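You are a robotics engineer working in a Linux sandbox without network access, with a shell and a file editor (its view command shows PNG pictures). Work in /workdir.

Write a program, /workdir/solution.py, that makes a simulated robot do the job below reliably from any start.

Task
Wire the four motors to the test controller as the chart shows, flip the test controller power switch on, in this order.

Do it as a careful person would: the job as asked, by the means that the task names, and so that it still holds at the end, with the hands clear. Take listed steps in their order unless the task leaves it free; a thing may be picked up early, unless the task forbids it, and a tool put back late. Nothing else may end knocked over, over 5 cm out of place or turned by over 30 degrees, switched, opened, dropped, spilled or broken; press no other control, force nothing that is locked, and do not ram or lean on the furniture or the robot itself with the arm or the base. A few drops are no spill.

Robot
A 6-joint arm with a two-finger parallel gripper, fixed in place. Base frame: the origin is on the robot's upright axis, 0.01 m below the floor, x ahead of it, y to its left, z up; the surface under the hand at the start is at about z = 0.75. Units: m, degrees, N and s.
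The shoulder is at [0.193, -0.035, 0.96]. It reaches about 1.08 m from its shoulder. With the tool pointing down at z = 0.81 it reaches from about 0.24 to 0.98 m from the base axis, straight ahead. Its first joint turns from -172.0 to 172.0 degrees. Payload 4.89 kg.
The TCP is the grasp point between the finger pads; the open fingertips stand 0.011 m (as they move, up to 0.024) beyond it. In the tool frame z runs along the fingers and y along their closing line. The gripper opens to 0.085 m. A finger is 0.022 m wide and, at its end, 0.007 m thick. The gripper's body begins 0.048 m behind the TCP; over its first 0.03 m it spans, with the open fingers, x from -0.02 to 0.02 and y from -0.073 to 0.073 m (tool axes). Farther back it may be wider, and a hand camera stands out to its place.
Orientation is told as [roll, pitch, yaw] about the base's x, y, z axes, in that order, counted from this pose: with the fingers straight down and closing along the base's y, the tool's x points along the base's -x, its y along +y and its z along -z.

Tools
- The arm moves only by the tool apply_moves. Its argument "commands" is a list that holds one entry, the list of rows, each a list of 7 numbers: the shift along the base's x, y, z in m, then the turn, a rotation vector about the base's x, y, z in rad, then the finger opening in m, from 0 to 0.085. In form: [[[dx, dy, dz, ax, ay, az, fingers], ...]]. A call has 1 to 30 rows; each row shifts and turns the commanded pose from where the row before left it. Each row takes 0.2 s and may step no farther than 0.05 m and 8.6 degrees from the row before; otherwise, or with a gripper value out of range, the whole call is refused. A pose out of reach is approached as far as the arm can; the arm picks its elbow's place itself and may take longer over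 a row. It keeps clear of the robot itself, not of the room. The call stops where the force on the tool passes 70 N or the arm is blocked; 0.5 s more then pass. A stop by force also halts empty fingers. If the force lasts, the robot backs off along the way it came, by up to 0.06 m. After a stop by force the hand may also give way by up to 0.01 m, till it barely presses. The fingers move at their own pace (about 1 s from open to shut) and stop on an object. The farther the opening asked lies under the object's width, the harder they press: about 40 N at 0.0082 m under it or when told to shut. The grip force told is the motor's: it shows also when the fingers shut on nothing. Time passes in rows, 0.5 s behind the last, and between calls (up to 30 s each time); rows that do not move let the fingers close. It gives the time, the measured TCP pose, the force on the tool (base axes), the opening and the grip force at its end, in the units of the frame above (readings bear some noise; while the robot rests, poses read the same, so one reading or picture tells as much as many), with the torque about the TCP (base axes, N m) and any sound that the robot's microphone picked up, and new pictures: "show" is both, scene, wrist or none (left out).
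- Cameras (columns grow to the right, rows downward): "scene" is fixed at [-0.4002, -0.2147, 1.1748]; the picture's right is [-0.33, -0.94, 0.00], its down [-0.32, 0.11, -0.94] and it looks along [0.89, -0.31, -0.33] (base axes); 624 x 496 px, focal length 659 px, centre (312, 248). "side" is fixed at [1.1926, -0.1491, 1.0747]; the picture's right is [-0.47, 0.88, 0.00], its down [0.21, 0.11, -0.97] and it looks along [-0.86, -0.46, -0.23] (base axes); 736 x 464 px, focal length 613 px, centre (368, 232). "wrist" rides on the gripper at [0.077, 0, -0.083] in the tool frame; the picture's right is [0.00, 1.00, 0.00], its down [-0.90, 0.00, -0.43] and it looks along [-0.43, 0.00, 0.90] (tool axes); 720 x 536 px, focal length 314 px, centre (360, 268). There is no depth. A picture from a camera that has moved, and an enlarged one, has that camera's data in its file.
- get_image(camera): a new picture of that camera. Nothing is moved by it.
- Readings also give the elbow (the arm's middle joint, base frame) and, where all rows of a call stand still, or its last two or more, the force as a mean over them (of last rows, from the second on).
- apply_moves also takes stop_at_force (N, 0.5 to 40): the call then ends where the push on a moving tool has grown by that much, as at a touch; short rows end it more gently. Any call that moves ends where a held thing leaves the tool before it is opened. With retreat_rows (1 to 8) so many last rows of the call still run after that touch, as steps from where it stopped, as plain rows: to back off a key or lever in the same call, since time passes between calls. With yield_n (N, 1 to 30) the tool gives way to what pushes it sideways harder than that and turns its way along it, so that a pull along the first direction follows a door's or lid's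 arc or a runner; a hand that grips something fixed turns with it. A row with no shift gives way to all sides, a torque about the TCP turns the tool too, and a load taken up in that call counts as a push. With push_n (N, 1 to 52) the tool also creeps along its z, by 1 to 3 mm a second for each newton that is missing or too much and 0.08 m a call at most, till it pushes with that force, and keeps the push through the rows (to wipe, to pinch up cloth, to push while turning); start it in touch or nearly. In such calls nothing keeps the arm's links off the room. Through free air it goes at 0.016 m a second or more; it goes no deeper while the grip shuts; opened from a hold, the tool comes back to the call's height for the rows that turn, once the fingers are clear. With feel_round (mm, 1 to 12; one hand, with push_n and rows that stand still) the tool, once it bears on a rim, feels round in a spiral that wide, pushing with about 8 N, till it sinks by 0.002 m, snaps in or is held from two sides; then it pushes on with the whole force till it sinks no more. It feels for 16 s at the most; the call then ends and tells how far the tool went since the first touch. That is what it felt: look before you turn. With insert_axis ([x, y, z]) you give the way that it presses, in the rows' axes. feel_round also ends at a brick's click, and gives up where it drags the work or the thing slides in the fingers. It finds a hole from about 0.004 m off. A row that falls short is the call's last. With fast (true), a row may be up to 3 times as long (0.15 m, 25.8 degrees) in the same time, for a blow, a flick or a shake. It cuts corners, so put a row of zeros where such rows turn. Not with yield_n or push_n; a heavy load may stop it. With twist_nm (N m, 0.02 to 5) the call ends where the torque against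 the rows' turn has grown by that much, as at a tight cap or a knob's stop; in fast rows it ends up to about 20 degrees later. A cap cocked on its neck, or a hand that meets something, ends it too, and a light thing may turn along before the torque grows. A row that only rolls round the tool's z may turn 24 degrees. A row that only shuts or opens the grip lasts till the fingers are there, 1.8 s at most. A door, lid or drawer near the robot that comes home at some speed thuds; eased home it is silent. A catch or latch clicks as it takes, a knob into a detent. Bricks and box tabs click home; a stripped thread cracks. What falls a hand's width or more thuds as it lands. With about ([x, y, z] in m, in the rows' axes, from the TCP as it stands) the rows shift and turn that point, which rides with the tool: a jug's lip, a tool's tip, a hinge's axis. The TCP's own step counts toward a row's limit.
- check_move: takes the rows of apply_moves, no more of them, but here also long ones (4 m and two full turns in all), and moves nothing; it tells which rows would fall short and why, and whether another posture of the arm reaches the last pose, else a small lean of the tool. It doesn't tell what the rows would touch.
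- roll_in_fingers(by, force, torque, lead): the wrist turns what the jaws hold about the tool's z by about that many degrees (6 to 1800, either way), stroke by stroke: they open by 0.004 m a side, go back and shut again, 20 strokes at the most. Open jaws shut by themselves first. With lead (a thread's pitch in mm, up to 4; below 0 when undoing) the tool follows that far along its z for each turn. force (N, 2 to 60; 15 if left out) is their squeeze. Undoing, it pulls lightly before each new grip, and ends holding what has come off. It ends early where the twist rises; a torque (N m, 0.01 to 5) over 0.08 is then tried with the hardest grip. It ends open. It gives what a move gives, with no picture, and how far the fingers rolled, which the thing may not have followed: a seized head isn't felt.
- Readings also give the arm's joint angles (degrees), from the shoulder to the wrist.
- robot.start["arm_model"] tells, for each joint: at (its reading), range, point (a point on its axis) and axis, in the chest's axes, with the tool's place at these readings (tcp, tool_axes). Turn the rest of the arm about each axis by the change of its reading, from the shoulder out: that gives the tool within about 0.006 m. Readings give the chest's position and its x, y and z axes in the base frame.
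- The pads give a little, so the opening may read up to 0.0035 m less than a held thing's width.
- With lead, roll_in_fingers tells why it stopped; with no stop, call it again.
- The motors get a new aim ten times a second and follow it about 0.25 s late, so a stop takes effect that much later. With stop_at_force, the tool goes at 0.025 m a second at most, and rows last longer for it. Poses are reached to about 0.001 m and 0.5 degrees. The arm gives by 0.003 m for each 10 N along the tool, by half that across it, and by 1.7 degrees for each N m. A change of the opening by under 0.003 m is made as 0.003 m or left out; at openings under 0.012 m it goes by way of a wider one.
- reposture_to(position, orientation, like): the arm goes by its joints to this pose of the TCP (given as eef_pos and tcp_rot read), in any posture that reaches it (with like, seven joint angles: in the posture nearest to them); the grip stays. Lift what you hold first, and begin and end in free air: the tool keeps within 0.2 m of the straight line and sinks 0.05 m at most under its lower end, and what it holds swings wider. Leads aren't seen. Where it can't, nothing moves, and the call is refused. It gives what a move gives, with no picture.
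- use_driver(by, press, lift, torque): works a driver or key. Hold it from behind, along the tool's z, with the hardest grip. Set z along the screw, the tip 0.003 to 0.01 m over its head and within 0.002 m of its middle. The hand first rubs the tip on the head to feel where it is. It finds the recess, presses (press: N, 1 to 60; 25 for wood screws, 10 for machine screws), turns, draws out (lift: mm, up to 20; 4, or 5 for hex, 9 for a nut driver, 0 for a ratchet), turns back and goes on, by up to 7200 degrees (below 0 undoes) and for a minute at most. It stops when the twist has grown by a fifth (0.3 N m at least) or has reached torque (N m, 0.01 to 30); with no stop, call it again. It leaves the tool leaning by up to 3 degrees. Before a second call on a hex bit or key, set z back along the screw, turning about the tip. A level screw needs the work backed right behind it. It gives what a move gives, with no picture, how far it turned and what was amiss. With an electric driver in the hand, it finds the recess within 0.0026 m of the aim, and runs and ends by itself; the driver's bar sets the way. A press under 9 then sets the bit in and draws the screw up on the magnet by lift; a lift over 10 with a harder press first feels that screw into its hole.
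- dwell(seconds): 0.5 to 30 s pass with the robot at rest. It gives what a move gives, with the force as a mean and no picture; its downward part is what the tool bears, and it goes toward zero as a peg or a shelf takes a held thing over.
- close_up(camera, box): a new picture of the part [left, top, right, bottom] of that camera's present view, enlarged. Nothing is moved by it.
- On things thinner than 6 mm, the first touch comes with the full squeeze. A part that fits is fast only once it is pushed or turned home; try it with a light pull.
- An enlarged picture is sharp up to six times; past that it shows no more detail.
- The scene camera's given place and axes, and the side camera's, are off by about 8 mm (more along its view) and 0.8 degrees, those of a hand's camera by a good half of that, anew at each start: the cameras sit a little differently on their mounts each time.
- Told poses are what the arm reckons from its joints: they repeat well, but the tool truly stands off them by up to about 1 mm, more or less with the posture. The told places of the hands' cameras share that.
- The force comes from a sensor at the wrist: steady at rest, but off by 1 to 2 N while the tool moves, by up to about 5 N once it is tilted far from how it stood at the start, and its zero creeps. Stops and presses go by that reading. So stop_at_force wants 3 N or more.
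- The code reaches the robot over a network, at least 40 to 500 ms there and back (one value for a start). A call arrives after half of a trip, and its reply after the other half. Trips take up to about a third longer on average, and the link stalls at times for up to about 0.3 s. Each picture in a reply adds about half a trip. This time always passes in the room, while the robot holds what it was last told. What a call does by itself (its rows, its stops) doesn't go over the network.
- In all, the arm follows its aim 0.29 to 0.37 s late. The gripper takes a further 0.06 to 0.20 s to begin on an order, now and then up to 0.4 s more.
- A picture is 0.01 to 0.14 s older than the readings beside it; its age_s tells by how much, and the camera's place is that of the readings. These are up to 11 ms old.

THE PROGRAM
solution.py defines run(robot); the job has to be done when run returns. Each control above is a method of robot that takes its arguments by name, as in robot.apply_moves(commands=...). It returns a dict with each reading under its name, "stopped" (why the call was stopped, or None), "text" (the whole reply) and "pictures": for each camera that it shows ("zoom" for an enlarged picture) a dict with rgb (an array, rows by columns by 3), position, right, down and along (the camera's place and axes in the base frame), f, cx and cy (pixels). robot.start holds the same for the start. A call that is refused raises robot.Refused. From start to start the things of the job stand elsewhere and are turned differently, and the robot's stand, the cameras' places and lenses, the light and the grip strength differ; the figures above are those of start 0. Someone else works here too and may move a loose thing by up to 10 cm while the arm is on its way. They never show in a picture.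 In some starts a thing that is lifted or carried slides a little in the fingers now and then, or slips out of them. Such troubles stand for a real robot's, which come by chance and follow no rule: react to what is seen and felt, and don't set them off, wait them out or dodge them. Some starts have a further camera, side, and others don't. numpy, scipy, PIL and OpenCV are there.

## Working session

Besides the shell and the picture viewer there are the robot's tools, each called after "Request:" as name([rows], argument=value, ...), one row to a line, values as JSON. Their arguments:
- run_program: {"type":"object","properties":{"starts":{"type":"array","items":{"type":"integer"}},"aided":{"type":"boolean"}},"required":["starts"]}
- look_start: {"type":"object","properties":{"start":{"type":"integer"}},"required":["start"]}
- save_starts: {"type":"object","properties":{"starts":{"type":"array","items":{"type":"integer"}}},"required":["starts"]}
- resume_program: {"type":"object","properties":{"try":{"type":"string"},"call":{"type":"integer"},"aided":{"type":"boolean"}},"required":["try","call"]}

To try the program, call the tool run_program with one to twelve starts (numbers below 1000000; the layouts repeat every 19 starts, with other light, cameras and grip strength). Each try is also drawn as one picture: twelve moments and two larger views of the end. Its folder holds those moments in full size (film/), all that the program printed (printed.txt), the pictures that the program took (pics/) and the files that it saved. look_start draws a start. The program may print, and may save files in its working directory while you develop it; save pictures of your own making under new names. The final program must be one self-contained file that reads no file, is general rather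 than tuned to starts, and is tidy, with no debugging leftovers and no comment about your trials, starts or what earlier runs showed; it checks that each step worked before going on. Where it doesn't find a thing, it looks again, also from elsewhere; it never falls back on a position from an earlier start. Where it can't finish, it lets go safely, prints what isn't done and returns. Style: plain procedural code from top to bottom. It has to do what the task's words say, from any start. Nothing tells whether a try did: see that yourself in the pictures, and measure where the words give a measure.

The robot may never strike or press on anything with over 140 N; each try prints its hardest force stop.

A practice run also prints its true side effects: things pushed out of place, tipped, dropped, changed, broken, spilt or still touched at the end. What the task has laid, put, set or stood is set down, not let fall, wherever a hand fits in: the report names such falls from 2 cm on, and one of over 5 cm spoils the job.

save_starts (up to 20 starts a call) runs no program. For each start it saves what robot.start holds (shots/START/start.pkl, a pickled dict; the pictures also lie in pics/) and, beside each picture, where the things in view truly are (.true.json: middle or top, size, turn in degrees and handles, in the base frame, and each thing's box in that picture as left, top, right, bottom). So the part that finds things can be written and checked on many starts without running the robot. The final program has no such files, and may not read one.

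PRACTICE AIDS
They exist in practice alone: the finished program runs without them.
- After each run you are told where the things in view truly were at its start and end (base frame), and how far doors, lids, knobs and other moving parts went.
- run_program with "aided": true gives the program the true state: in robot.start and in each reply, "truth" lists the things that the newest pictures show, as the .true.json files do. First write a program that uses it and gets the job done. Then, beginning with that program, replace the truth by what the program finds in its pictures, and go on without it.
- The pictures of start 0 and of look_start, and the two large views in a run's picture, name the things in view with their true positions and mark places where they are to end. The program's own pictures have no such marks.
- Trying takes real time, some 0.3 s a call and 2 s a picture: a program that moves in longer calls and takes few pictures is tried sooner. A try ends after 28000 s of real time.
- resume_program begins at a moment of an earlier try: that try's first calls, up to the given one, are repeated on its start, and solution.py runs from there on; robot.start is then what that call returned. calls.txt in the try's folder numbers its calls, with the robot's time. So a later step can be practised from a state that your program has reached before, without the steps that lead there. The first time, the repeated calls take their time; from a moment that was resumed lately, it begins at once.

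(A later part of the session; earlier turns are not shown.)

Request:
run_program(starts=[3013,3014,3015,3016,3017,3018,3019,58211,140377,402958,671204,913466], aided=false)

```text
start 3013: the program ran to its end; ended at 481 s after 331 calls; force stops 0; side effects: none; picture: runs/020_start3013/film.png
truly, at the start (base frame, m): red lead middle [0.489, -0.668, 0.734]; red plug middle [0.713, -0.65, 0.738], turned -85.0 degrees; red plug middle [0.263, -0.681, 0.738], turned 92.0 degrees; green lead middle [0.463, -0.543, 0.735]; green plug middle [0.687, -0.549, 0.738], turned -86.0 degrees; green plug middle [0.239, -0.527, 0.738], turned 87.0 degrees; blue lead middle [0.235, -0.687, 0.734]; blue plug middle [0.459, -0.715, 0.738], turned -97.0 degrees; blue plug middle [0.012, -0.656, 0.738], turned 82.0 degrees; yellow lead middle [0.402, -0.575, 0.734]; yellow plug middle [0.61, -0.507, 0.738], turned -59.0 degrees; yellow plug middle [0.181, -0.606, 0.738], turned 101.0 degrees; test controller power switch middle [0.339, -0.793, 0.813], turned to -22.0 degrees (shut -22.0, open 22.0)
truly, at the end (base frame, m): red lead middle [0.503, -0.619, 0.745]; red plug middle [0.577, -0.729, 0.765], turned -175.0 degrees; red plug middle [0.469, -0.738, 0.765], turned -175.0 degrees; green lead middle [0.526, -0.627, 0.749]; green plug middle [0.657, -0.722, 0.765], turned -175.0 degrees; green plug middle [0.415, -0.742, 0.765], turned -176.0 degrees; blue lead middle [0.227, -0.653, 0.746]; blue plug middle [0.361, -0.747, 0.765], turned -175.0 degrees; blue plug middle [0.119, -0.767, 0.765], turned -175.0 degrees; yellow lead middle [0.234, -0.639, 0.747]; yellow plug middle [0.307, -0.751, 0.765], turned -175.0 degrees; yellow plug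 middle [0.198, -0.76, 0.765], turned -175.0 degrees; test controller power switch middle [0.324, -0.795, 0.813], turned to 22.0 degrees (shut -22.0, open 22.0)
truly, parts that move: test controller power switch turns from -22 (shut) to 22 (open) degrees: -22 at the start, -22 to 22 on the way, 22 at the end
All four motors are wired and the controller is on.

start 3014: the program ran to its end; ended at 390 s after 277 calls; force stops 0; side effects: none; picture: runs/020_start3014/film.png
truly, at the start (base frame, m): red lead middle [0.484, -0.62, 0.747]; red plug middle [0.708, -0.598, 0.751], turned -82.0 degrees; red plug middle [0.259, -0.633, 0.751], turned 94.0 degrees; green lead middle [0.468, -0.432, 0.747]; green plug middle [0.693, -0.415, 0.751], turned -86.0 degrees; green plug middle [0.244, -0.449, 0.751], turned 94.0 degrees; blue lead middle [0.334, -0.6, 0.747]; blue plug middle [0.559, -0.599, 0.751], turned -89.0 degrees; blue plug middle [0.108, -0.597, 0.751], turned 89.0 degrees; yellow lead middle [0.344, -0.48, 0.747]; yellow plug middle [0.568, -0.461, 0.751], turned -85.0 degrees; yellow plug middle [0.119, -0.499, 0.751], turned 95.0 degrees; test controller power switch middle [0.376, -0.709, 0.826], turned to -22.0 degrees (shut -22.0, open 22.0)
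truly, at the end (base frame, m): red lead middle [0.54, -0.54, 0.758]; red plug middle [0.616, -0.651, 0.778], turned -177.0 degrees; red plug middle [0.507, -0.657, 0.778], turned -177.0 degrees; green lead middle [0.567, -0.548, 0.762]; green plug middle [0.696, -0.647, 0.778], turned -177.0 degrees; green plug middle [0.453, -0.66, 0.778], turned -177.0 degrees; blue lead middle [0.27, -0.565, 0.759]; blue plug middle [0.399, -0.663, 0.778], turned -177.0 degrees; blue plug middle [0.157, -0.677, 0.778], turned -177.0 degrees; yellow lead middle [0.279, -0.553, 0.76]; yellow plug middle [0.345, -0.666, 0.778], turned -177.0 degrees; yellow plug middle [0.236, -0.672, 0.778], turned -177.0 degrees; test controller power switch middle [0.361, -0.71, 0.826], turned to 22.0 degrees (shut -22.0, open 22.0)
truly, parts that move: test controller power switch turns from -22 (shut) to 22 (open) degrees: -22 at the start, -22 to 22 on the way, 22 at the end
All four motors are wired and the controller is on.

start 3015: the program ran to its end; ended at 416 s after 278 calls; force stops 0; side effects: none; picture: runs/020_start3015/film.png
truly, at the start (base frame, m): red lead middle [0.232, -0.541, 0.737]; red plug middle [0.452, -0.516, 0.741], turned -69.0 degrees; red plug middle [0.009, -0.521, 0.741], turned 85.0 degrees; green lead middle [0.356, -0.531, 0.736]; green plug middle [0.563, -0.618, 0.741], turned -108.0 degrees; green plug middle [0.147, -0.446, 0.741], turned 66.0 degrees; blue lead middle [0.244, -0.617, 0.736]; blue plug middle [0.468, -0.641, 0.741], turned -96.0 degrees; blue plug middle [0.02, -0.593, 0.741], turned 84.0 degrees; yellow lead middle [0.442, -0.588, 0.736]; yellow plug middle [0.652, -0.659, 0.741], turned -102.0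 degrees; yellow plug middle [0.234, -0.509, 0.741], turned 80.0 degrees; test controller power switch middle [0.232, -0.743, 0.816], turned to -22.0 degrees (shut -22.0, open 22.0)
truly, at the end (base frame, m): red lead middle [0.415, -0.608, 0.748]; red plug middle [0.479, -0.728, 0.768], turned 173.0 degrees; red plug middle [0.371, -0.715, 0.768], turned 174.0 degrees; green lead middle [0.449, -0.618, 0.751]; green plug middle [0.558, -0.737, 0.768], turned 173.0 degrees; green plug middle [0.317, -0.708, 0.768], turned 173.0 degrees; blue lead middle [0.155, -0.584, 0.748]; blue plug middle [0.264, -0.702, 0.768], turned 173.0 degrees; blue plug middle [0.022, -0.673, 0.768], turned 173.0 degrees; yellow lead middle [0.152, -0.573, 0.749]; yellow plug middle [0.21, -0.696, 0.768], turned 173.0 degrees; yellow plug middle [0.101, -0.682, 0.768], turned 174.0 degrees; test controller power switch middle [0.218, -0.741, 0.816], turned to 22.0 degrees (shut -22.0, open 22.0)
truly, parts that move: test controller power switch turns from -22 (shut) to 22 (open) degrees: -22 at the start, -22 to 22 on the way, 22 at the end
All four motors are wired and the controller is on.

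start 3016: the program ran to its end; ended at 418 s after 294 calls; force stops 0; side effects: none; picture: runs/020_start3016/film.png
truly, at the start (base frame, m): red lead middle [0.53, -0.48, 0.744]; red plug middle [0.753, -0.497, 0.749], turned -92.0 degrees; red plug middle [0.306, -0.461, 0.749], turned 90.0 degrees; green lead middle [0.403, -0.42, 0.744]; green plug middle [0.628, -0.412, 0.749], turned -87.0 degrees; green plug middle [0.178, -0.432, 0.749], turned 94.0 degrees; blue lead middle [0.361, -0.477, 0.745]; blue plug middle [0.586, -0.474, 0.749], turned -88.0 degrees; blue plug middle [0.135, -0.476, 0.749], turned 90.0 degrees; yellow lead middle [0.466, -0.453, 0.748]; yellow plug middle [0.69, -0.468, 0.749], turned -95.0 degrees; yellow plug middle [0.245, -0.47, 0.754], turned 104.0 degrees; test controller power switch middle [0.431, -0.626, 0.824], turned to -22.0 degrees (shut -22.0, open 22.0)
truly, at the end (base frame, m): red lead middle [0.618, -0.454, 0.755]; red plug middle [0.669, -0.562, 0.776], turned -176.0 degrees; red plug middle [0.561, -0.571, 0.776], turned -175.0 degrees; green lead middle [0.617, -0.461, 0.758]; green plug middle [0.749, -0.556, 0.776], turned -175.0 degrees; green plug middle [0.507, -0.575, 0.776], turned -176.0 degrees; blue lead middle [0.326, -0.484, 0.758]; blue plug middle [0.453, -0.579, 0.776], turned -175.0 degrees; blue plug middle [0.211, -0.598, 0.776], turned -175.0 degrees; yellow lead middle [0.362, -0.475, 0.756]; yellow plug middle [0.399, -0.583, 0.776], turned -176.0 degrees; yellow plug middle [0.291, -0.592, 0.776], turned -175.0 degrees; test controller power switch middle [0.416, -0.627, 0.824], turned to 22.0 degrees (shut -22.0, open 22.0)
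truly, parts that move: test controller power switch turns from -22 (shut) to 22 (open) degrees: -22 at the start, -22 to 22 on the way, 22 at the end
All four motors are wired and the controller is on.

start 3017: the program ran to its end; ended at 423 s after 260 calls; force stops 0; side effects: none; picture: runs/020_start3017/film.png
truly, at the start (base frame, m): red lead middle [0.419, -0.619, 0.737]; red plug middle [0.645, -0.621, 0.741], turned -90.0 degrees; red plug middle [0.194, -0.616, 0.741], turned 89.0 degrees; green lead middle [0.206, -0.539, 0.737]; green plug middle [0.426, -0.487, 0.741], turned -77.0 degrees; green plug middle [-0.013, -0.59, 0.741], turned 103.0 degrees; blue lead middle [0.307, -0.669, 0.737]; blue plug middle [0.521, -0.683, 0.741], turned -74.0 degrees; blue plug middle [0.094, -0.664, 0.741], turned 112.0 degrees; yellow lead middle [0.367, -0.664, 0.738]; yellow plug middle [0.59, -0.635, 0.741], turned -81.0 degrees; yellow plug middle [0.145, -0.701, 0.741], turned 96.0 degrees; test controller power switch middle [0.271, -0.788, 0.816], turned to -22.0 degrees (shut -22.0, open 22.0)
truly, at the end (base frame, m): red lead middle [0.451, -0.621, 0.748]; red plug middle [0.512, -0.737, 0.768], turned -178.0 degrees; red plug middle [0.403, -0.74, 0.768], turned -178.0 degrees; green lead middle [0.466, -0.632, 0.753]; green plug middle [0.592, -0.734, 0.768], turned -178.0 degrees; green plug middle [0.349, -0.741, 0.768], turned -179.0 degrees; blue lead middle [0.172, -0.642, 0.749]; blue plug middle [0.295, -0.743, 0.768], turned -178.0 degrees; blue plug middle [0.052, -0.75, 0.768], turned -178.0 degrees; yellow lead middle [0.191, -0.633, 0.751]; yellow plug middle [0.241, -0.744, 0.768], turned -179.0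 degrees; yellow plug middle [0.132, -0.747, 0.768], turned -178.0 degrees; test controller power switch middle [0.256, -0.788, 0.816], turned to 22.0 degrees (shut -22.0, open 22.0)
truly, parts that move: test controller power switch turns from -22 (shut) to 22 (open) degrees: -22 at the start, -22 to 22 on the way, 22 at the end
All four motors are wired and the controller is on.

start 3018: the program ran to its end; ended at 614 s after 347 calls; force stops 0; side effects: none; picture: runs/020_start3018/film.png
truly, at the start (base frame, m): red lead middle [0.45, -0.594, 0.75]; red plug middle [0.673, -0.578, 0.753], turned -90.0 degrees; red plug middle [0.231, -0.642, 0.753], turned 102.0 degrees; green lead middle [0.242, -0.465, 0.749]; green plug middle [0.464, -0.502, 0.753], turned -100.0 degrees; green plug middle [0.02, -0.426, 0.753], turned 80.0 degrees; blue lead middle [0.322, -0.612, 0.749]; blue plug middle [0.544, -0.632, 0.753], turned -92.0 degrees; blue plug middle [0.103, -0.57, 0.753], turned 84.0 degrees; yellow lead middle [0.338, -0.442, 0.75]; yellow plug middle [0.563, -0.435, 0.753], turned -88.0 degrees; yellow plug middle [0.113, -0.46, 0.754], turned 101.0 degrees; test controller power switch middle [0.248, -0.693, 0.828], turned to -22.0 degrees (shut -22.0, open 22.0)
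truly, at the end (base frame, m): red lead middle [0.44, -0.543, 0.758]; red plug middle [0.492, -0.656, 0.78], turned 178.0 degrees; red plug middle [0.383, -0.653, 0.78], turned 178.0 degrees; green lead middle [0.452, -0.55, 0.762]; green plug middle [0.572, -0.659, 0.78], turned 178.0 degrees; green plug middle [0.329, -0.651, 0.78], turned 178.0 degrees; blue lead middle [0.154, -0.54, 0.761]; blue plug middle [0.275, -0.649, 0.78], turned 178.0 degrees; blue plug middle [0.032, -0.641, 0.78], turned 178.0 degrees; yellow lead middle [0.17, -0.528, 0.762]; yellow plug middle [0.221, -0.647, 0.78], turned 178.0 degrees; yellow plug middle [0.112, -0.644, 0.78], turned 178.0 degrees; test controller power switch middle [0.233, -0.692, 0.828], turned to 22.0 degrees (shut -22.0, open 22.0)
truly, parts that move: test controller power switch turns from -22 (shut) to 22 (open) degrees: -22 at the start, -22 to 22 on the way, 22 at the end
All four motors are wired and the controller is on.

start 3019: the program ran to its end; ended at 512 s after 311 calls; force stops 0; side effects: none; picture: runs/020_start3019/film.png
truly, at the start (base frame, m): red lead middle [0.458, -0.683, 0.741]; red plug middle [0.683, -0.691, 0.745], turned -92.0 degrees; red plug middle [0.232, -0.674, 0.745], turned 88.0 degrees; green lead middle [0.3, -0.494, 0.741]; green plug middle [0.523, -0.492, 0.745], turned -100.0 degrees; green plug middle [0.075, -0.494, 0.745], turned 90.0 degrees; blue lead middle [0.329, -0.606, 0.741]; blue plug middle [0.554, -0.62, 0.745], turned -94.0 degrees; blue plug middle [0.104, -0.591, 0.745], turned 86.0 degrees; yellow lead middle [0.36, -0.499, 0.742]; yellow plug middle [0.583, -0.532, 0.745], turned -98.0 degrees; yellow plug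 middle [0.139, -0.462, 0.745], turned 81.0 degrees; test controller power switch middle [0.274, -0.762, 0.82], turned to -22.0 degrees (shut -22.0, open 22.0)
truly, at the end (base frame, m): red lead middle [0.447, -0.596, 0.752]; red plug middle [0.515, -0.708, 0.772], turned -178.0 degrees; red plug middle [0.406, -0.712, 0.772], turned -178.0 degrees; green lead middle [0.469, -0.604, 0.756]; green plug middle [0.595, -0.706, 0.772], turned -178.0 degrees; green plug middle [0.353, -0.714, 0.772], turned -178.0 degrees; blue lead middle [0.172, -0.616, 0.753]; blue plug middle [0.299, -0.716, 0.772], turned -178.0 degrees; blue plug middle [0.056, -0.725, 0.772], turned -178.0 degrees; yellow lead middle [0.178, -0.603, 0.754]; yellow plug middle [0.245, -0.718, 0.772], turned -178.0 degrees; yellow plug middle [0.135, -0.722, 0.772], turned -178.0 degrees; test controller power switch middle [0.26, -0.762, 0.82], turned to 22.0 degrees (shut -22.0, open 22.0)
truly, parts that move: test controller power switch turns from -22 (shut) to 22 (open) degrees: -22 at the start, -22 to 22 on the way, 22 at the end
All four motors are wired and the controller is on.

start 58211: the program ran to its end; ended at 438 s after 294 calls; force stops 0; side effects: none; picture: runs/020_start58211/film.png
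truly, at the start (base frame, m): red lead middle [0.53, -0.48, 0.733]; red plug middle [0.753, -0.497, 0.738], turned -92.0 degrees; red plug middle [0.306, -0.461, 0.738], turned 90.0 degrees; green lead middle [0.403, -0.42, 0.733]; green plug middle [0.628, -0.412, 0.738], turned -87.0 degrees; green plug middle [0.178, -0.432, 0.738], turned 94.0 degrees; blue lead middle [0.361, -0.477, 0.734]; blue plug middle [0.586, -0.474, 0.738], turned -88.0 degrees; blue plug middle [0.135, -0.476, 0.738], turned 90.0 degrees; yellow lead middle [0.466, -0.453, 0.737]; yellow plug middle [0.69, -0.468, 0.738], turned -95.0 degrees; yellow plug middle [0.245, -0.47, 0.743], turned 104.0 degrees; test controller power switch middle [0.431, -0.626, 0.813], turned to -22.0 degrees (shut -22.0, open 22.0)
truly, at the end (base frame, m): red lead middle [0.644, -0.47, 0.744]; red plug middle [0.67, -0.562, 0.765], turned -176.0 degrees; red plug middle [0.561, -0.571, 0.765], turned -175.0 degrees; green lead middle [0.619, -0.46, 0.746]; green plug middle [0.749, -0.556, 0.765], turned -175.0 degrees; green plug middle [0.507, -0.575, 0.765], turned -175.0 degrees; blue lead middle [0.327, -0.483, 0.748]; blue plug middle [0.453, -0.579, 0.765], turned -175.0 degrees; blue plug middle [0.211, -0.598, 0.765], turned -175.0 degrees; yellow lead middle [0.356, -0.473, 0.745]; yellow plug middle [0.399, -0.583, 0.765], turned -175.0 degrees; yellow plug middle [0.291, -0.592, 0.765], turned -175.0 degrees; test controller power switch middle [0.416, -0.627, 0.813], turned to 22.0 degrees (shut -22.0, open 22.0)
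truly, parts that move: test controller power switch turns from -22 (shut) to 22 (open) degrees: -22 at the start, -22 to 22 on the way, 22 at the end
All four motors are wired and the controller is on.

start 140377: the program ran to its end; ended at 563 s after 330 calls; force stops 0; side effects: none; picture: runs/020_start140377/film.png
truly, at the start (base frame, m): red lead middle [0.351, -0.522, 0.751]; red plug middle [0.577, -0.526, 0.755], turned -91.0 degrees; red plug middle [0.126, -0.517, 0.755], turned 89.0 degrees; green lead middle [0.257, -0.47, 0.751]; green plug middle [0.481, -0.492, 0.755], turned -96.0 degrees; green plug middle [0.033, -0.446, 0.755], turned 84.0 degrees; blue lead middle [0.134, -0.624, 0.751]; blue plug middle [0.358, -0.598, 0.755], turned -84.0 degrees; blue plug middle [-0.09, -0.649, 0.755], turned 96.0 degrees; yellow lead middle [0.226, -0.575, 0.751]; yellow plug middle [0.449, -0.542, 0.755], turned -82.0 degrees; yellow plug middle [0.003, -0.608, 0.755], turned 98.0 degrees; test controller power switch middle [0.226, -0.692, 0.83], turned to -22.0 degrees (shut -22.0, open 22.0)
truly, at the end (base frame, m): red lead middle [0.436, -0.539, 0.763]; red plug middle [0.47, -0.653, 0.782], turned 179.0 degrees; red plug middle [0.361, -0.65, 0.782], turned 179.0 degrees; green lead middle [0.428, -0.547, 0.763]; green plug middle [0.55, -0.654, 0.782], turned 179.0 degrees; green plug middle [0.307, -0.649, 0.782], turned 179.0 degrees; blue lead middle [0.121, -0.548, 0.765]; blue plug middle [0.253, -0.648, 0.782], turned 179.0 degrees; blue plug middle [0.01, -0.642, 0.782], turned 179.0 degrees; yellow lead middle [0.18, -0.536, 0.763]; yellow plug middle [0.199, -0.647, 0.782], turned 178.0 degrees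; yellow plug middle [0.09, -0.644, 0.782], turned 179.0 degrees; test controller power switch middle [0.212, -0.692, 0.83], turned to 22.0 degrees (shut -22.0, open 22.0)
truly, parts that move: test controller power switch turns from -22 (shut) to 22 (open) degrees: -22 at the start, -22 to 22 on the way, 22 at the end
All four motors are wired and the controller is on.

start 402958: the program ran to its end; ended at 608 s after 327 calls; force stops 0; side effects: none; picture: runs/020_start402958/film.png
truly, at the start (base frame, m): red lead middle [0.501, -0.557, 0.747]; red plug middle [0.726, -0.551, 0.751], turned -88.0 degrees; red plug middle [0.275, -0.566, 0.751], turned 92.0 degrees; green lead middle [0.359, -0.389, 0.747]; green plug middle [0.584, -0.381, 0.751], turned -88.0 degrees; green plug middle [0.134, -0.397, 0.751], turned 92.0 degrees; blue lead middle [0.398, -0.591, 0.747]; blue plug middle [0.623, -0.585, 0.751], turned -91.0 degrees; blue plug middle [0.174, -0.611, 0.751], turned 96.0 degrees; yellow lead middle [0.465, -0.477, 0.747]; yellow plug middle [0.689, -0.504, 0.751], turned -97.0 degrees; yellow plug middle [0.241, -0.45, 0.751], turned 83.0 degrees; test controller power switch middle [0.366, -0.661, 0.826], turned to -22.0 degrees (shut -22.0, open 22.0)
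truly, at the end (base frame, m): red lead middle [0.55, -0.482, 0.759]; red plug middle [0.603, -0.593, 0.778], turned -174.0 degrees; red plug middle [0.495, -0.604, 0.778], turned -174.0 degrees; green lead middle [0.55, -0.492, 0.763]; green plug middle [0.683, -0.585, 0.778], turned -174.0 degrees; green plug middle [0.441, -0.609, 0.778], turned -174.0 degrees; blue lead middle [0.256, -0.522, 0.759]; blue plug middle [0.387, -0.614, 0.778], turned -174.0 degrees; blue plug middle [0.145, -0.638, 0.778], turned -174.0 degrees; yellow lead middle [0.26, -0.508, 0.76]; yellow plug middle [0.334, -0.62, 0.778], turned -174.0 degrees; yellow plug middle [0.225, -0.63, 0.778], turned -173.0 degrees; test controller power switch middle [0.352, -0.662, 0.826], turned to 22.0 degrees (shut -22.0, open 22.0)
truly, parts that move: test controller power switch turns from -22 (shut) to 22 (open) degrees: -22 at the start, -22 to 22 on the way, 22 at the end
All four motors are wired and the controller is on.

start 671204: the program ran to its end; ended at 527 s after 294 calls; force stops 0; side effects: none; picture: runs/020_start671204/film.png
truly, at the start (base frame, m): red lead middle [0.107, -0.739, 0.752]; red plug middle [0.33, -0.767, 0.757], turned -93.0 degrees; red plug middle [-0.116, -0.711, 0.757], turned 83.0 degrees; green lead middle [0.069, -0.562, 0.752]; green plug middle [0.294, -0.582, 0.757], turned -95.0 degrees; green plug middle [-0.155, -0.541, 0.757], turned 85.0 degrees; blue lead middle [0.232, -0.733, 0.752]; blue plug middle [0.455, -0.768, 0.757], turned -103.0 degrees; blue plug middle [0.008, -0.704, 0.757], turned 82.0 degrees; yellow lead middle [0.128, -0.611, 0.752]; yellow plug middle [0.35, -0.65, 0.757], turned -100.0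 degrees; yellow plug middle [-0.094, -0.571, 0.757], turned 80.0 degrees; test controller power switch middle [0.133, -0.821, 0.832], turned to -22.0 degrees (shut -22.0, open 22.0)
truly, at the end (base frame, m): red lead middle [0.34, -0.683, 0.763]; red plug middle [0.38, -0.806, 0.784], turned 173.0 degrees; red plug middle [0.272, -0.793, 0.784], turned 173.0 degrees; green lead middle [0.35, -0.696, 0.767]; green plug middle [0.459, -0.815, 0.784], turned 173.0 degrees; green plug middle [0.218, -0.786, 0.784], turned 173.0 degrees; blue lead middle [0.054, -0.661, 0.765]; blue plug middle [0.164, -0.78, 0.784], turned 173.0 degrees; blue plug middle [-0.077, -0.751, 0.784], turned 173.0 degrees; yellow lead middle [0.062, -0.649, 0.765]; yellow plug middle [0.111, -0.773, 0.784], turned 173.0 degrees; yellow plug middle [0.002, -0.76, 0.784], turned 174.0 degrees; test controller power switch middle [0.119, -0.819, 0.832], turned to 22.0 degrees (shut -22.0, open 22.0)
truly, parts that move: test controller power switch turns from -22 (shut) to 22 (open) degrees: -22 at the start, -22 to 22 on the way, 22 at the end
All four motors are wired and the controller is on.

start 913466: the program ran to its end; ended at 629 s after 327 calls; force stops 0; side effects: none; picture: runs/020_start913466/film.png
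truly, at the start (base frame, m): red lead middle [0.203, -0.695, 0.74]; red plug middle [0.428, -0.688, 0.744], turned -89.0 degrees; red plug middle [-0.023, -0.703, 0.744], turned 92.0 degrees; green lead middle [0.273, -0.466, 0.74]; green plug middle [0.499, -0.465, 0.744], turned -90.0 degrees; green plug middle [0.048, -0.466, 0.744], turned 90.0 degrees; blue lead middle [0.306, -0.663, 0.74]; blue plug middle [0.531, -0.682, 0.744], turned -96.0 degrees; blue plug middle [0.081, -0.645, 0.744], turned 85.0 degrees; yellow lead middle [0.38, -0.514, 0.74]; yellow plug middle [0.605, -0.505, 0.744], turned -88.0 degrees; yellow plug middle [0.155, -0.522, 0.744], turned 92.0 degrees; test controller power switch middle [0.244, -0.766, 0.819], turned to -22.0 degrees (shut -22.0, open 22.0)
truly, at the end (base frame, m): red lead middle [0.43, -0.609, 0.751]; red plug middle [0.488, -0.727, 0.771], turned 179.0 degrees; red plug middle [0.379, -0.725, 0.771], turned 179.0 degrees; green lead middle [0.447, -0.621, 0.755]; green plug middle [0.568, -0.729, 0.771], turned 179.0 degrees; green plug middle [0.325, -0.724, 0.771], turned 179.0 degrees; blue lead middle [0.15, -0.615, 0.752]; blue plug middle [0.271, -0.722, 0.771], turned 179.0 degrees; blue plug middle [0.028, -0.717, 0.771], turned 179.0 degrees; yellow lead middle [0.157, -0.602, 0.753]; yellow plug middle [0.217, -0.721, 0.771], turned 179.0 degrees; yellow plug middle [0.108, -0.719, 0.771], turned 179.0 degrees; test controller power switch middle [0.23, -0.766, 0.819], turned to 22.0 degrees (shut -22.0, open 22.0)
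truly, parts that move: test controller power switch turns from -22 (shut) to 22 (open) degrees: -22 at the start, -22 to 22 on the way, 22 at the end
All four motors are wired and the controller is on.
```

```bash
cd /workdir && python3 - <<'E'
import glob,cv2,numpy as np,os
for run in ('019','020'):
    tiles=[]
    for d in sorted(glob.glob(f'runs/{run}_start*')):
        f=sorted(glob.glob(d+'/film/*.png'))[-1]
        im=cv2.imread(f)
        im=cv2.resize(im,(560,440))
        cv2.putText(im,os.path.basename(d),(5,20),0,0.6,(0,255,255),2)
        tiles.append(im)
    cv2.imwrite(f'tmp/end{run}.png',np.vstack([np.hstack(tiles[i:i+4]) for i in range(0,12,4)]))
rows=[]
for d in sorted(glob.glob('runs/020_start*')):
    z=sorted(glob.glob(d+'/pics/*_zoom.png'))[-10:]
    z=z[:8]+z[-1:]
    rows.append(np.hstack([cv2.resize(cv2.imread(p),(210,156)) for p in z]))
cv2.imwrite('tmp/seats020.png',np.vstack(rows))
E
cmp solution.py runs/020_start3013/solution.py && echo same; cat runs/020_start*/printed.txt | sort | uniq -c
```

```text
same
     12 All four motors are wired and the controller is on.
```

View /workdir/tmp/end020.png

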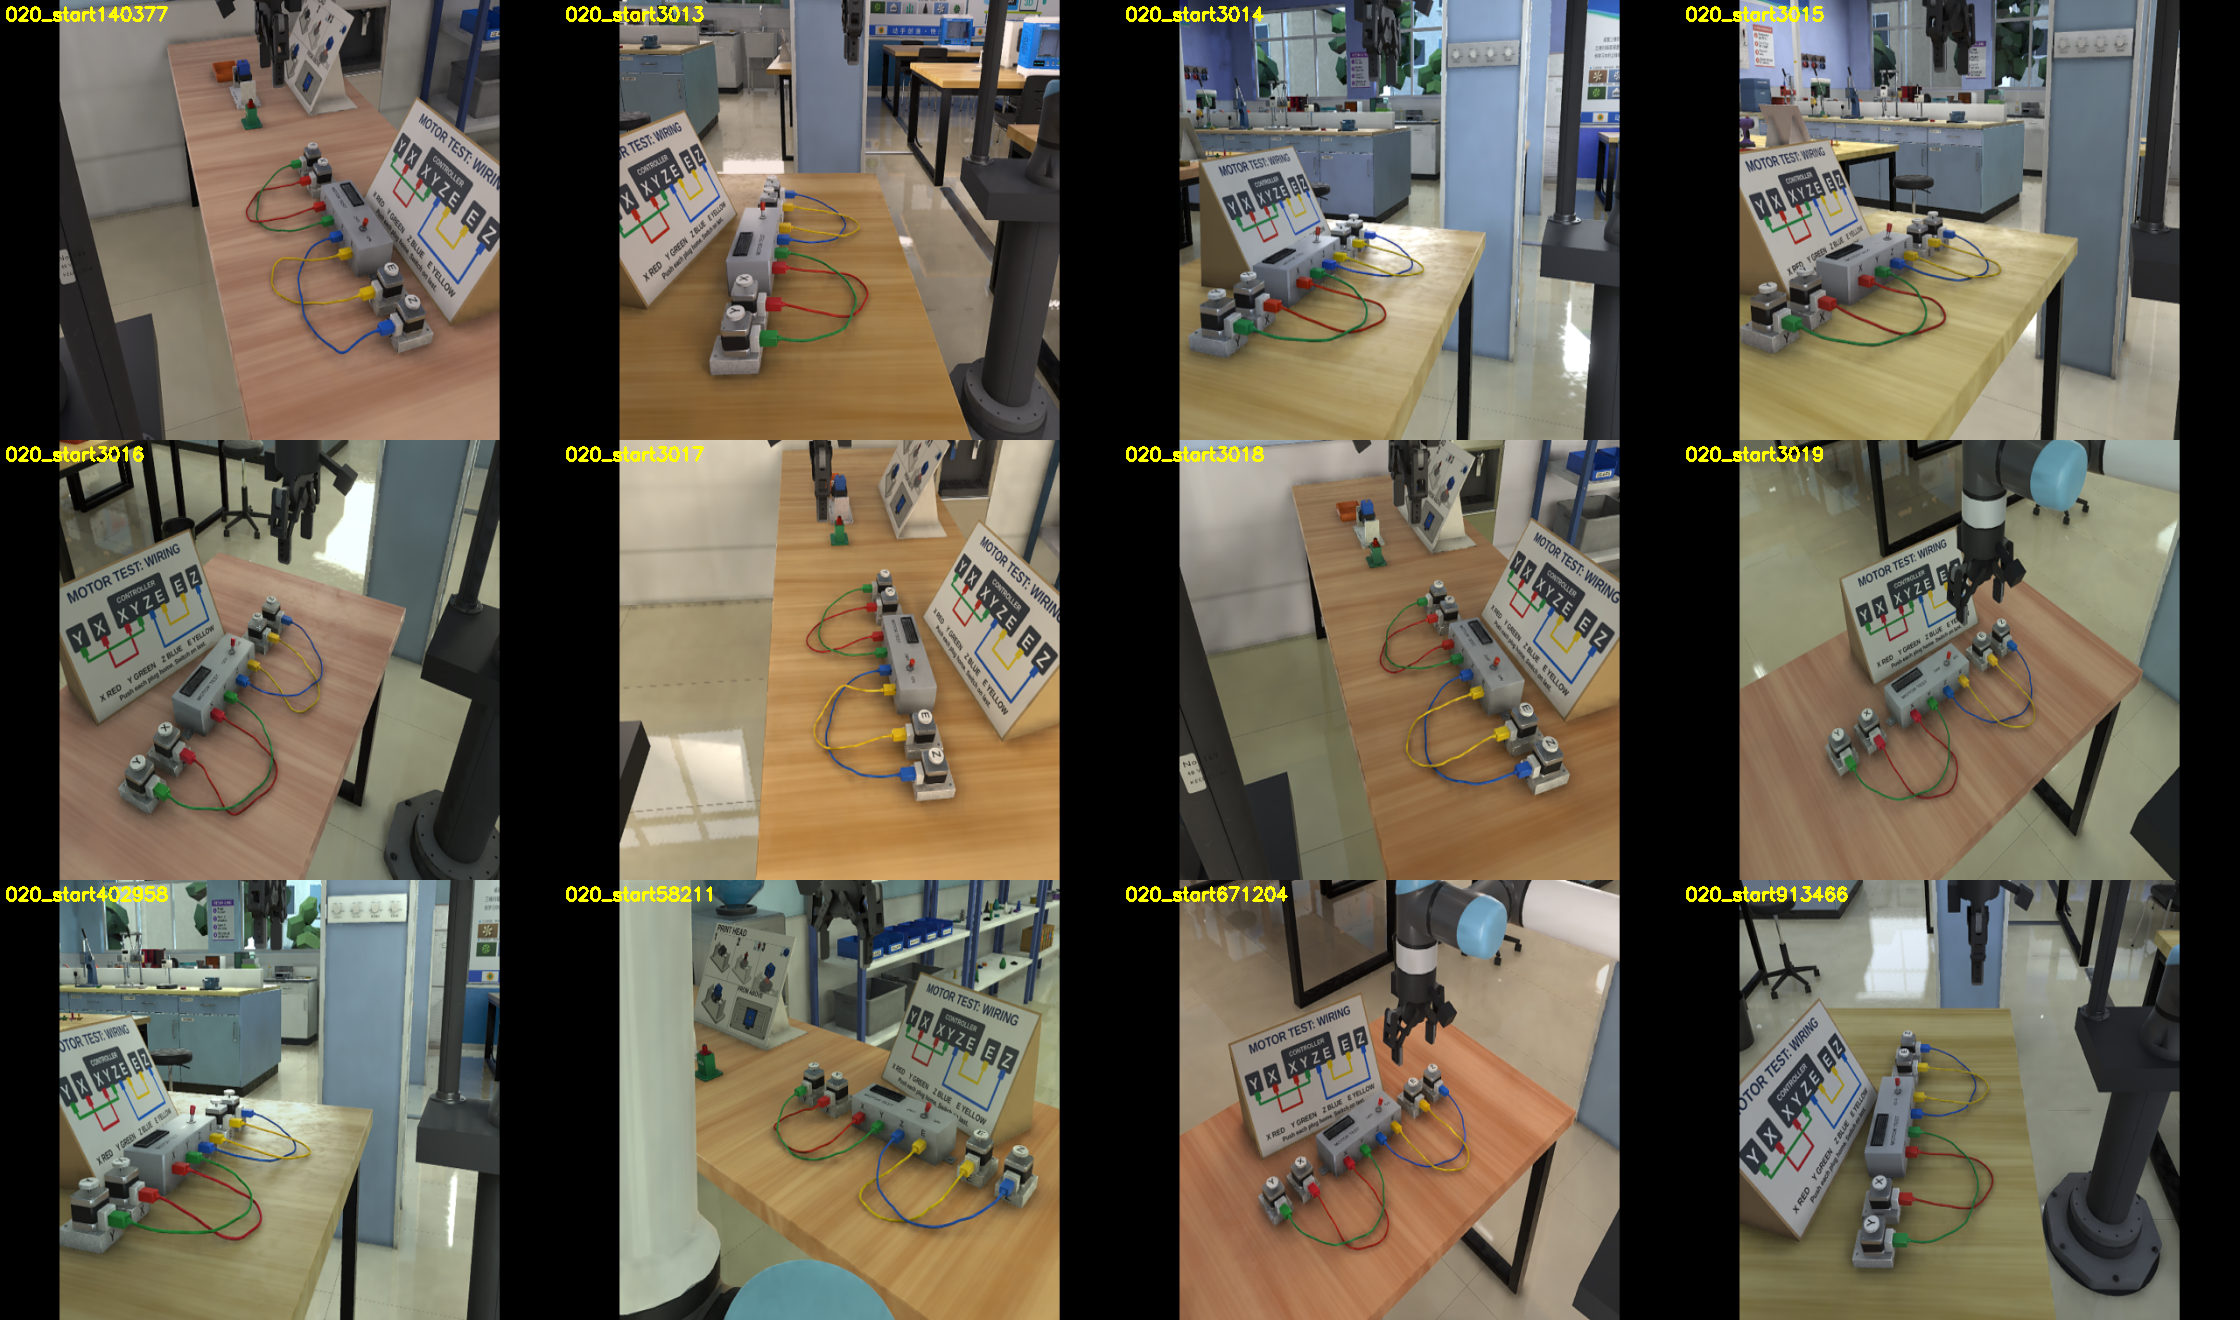

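View /workdir/tmp/seats020.png

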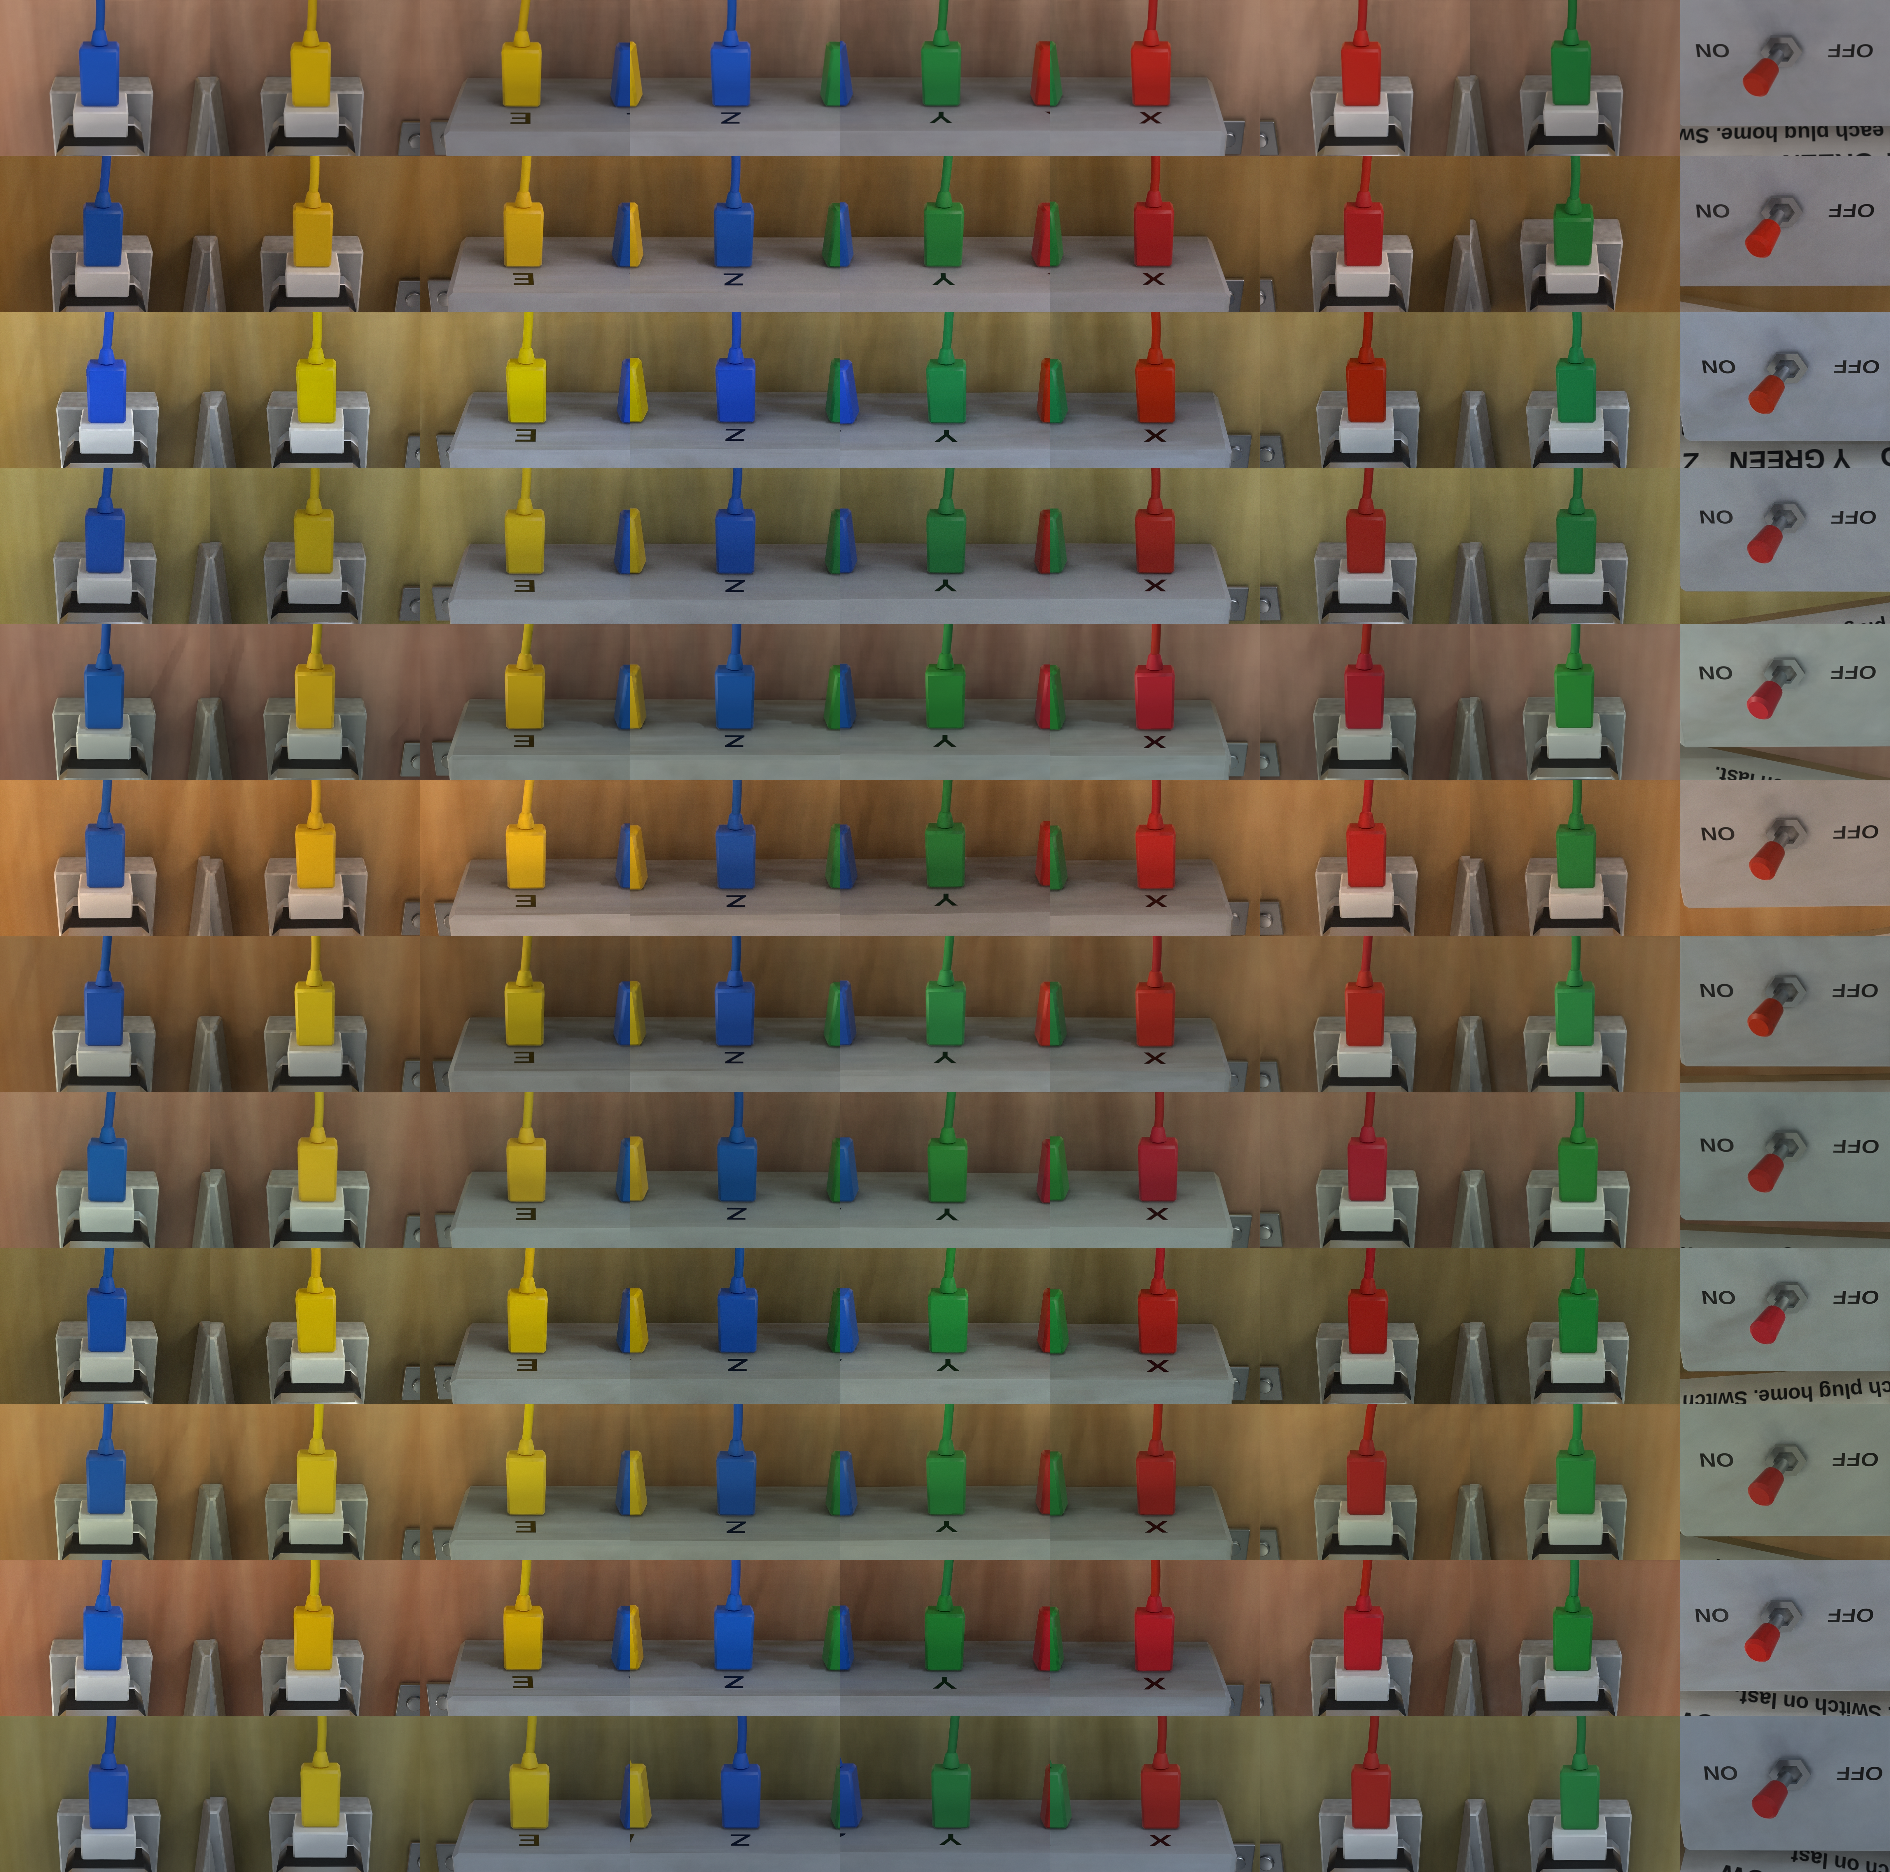

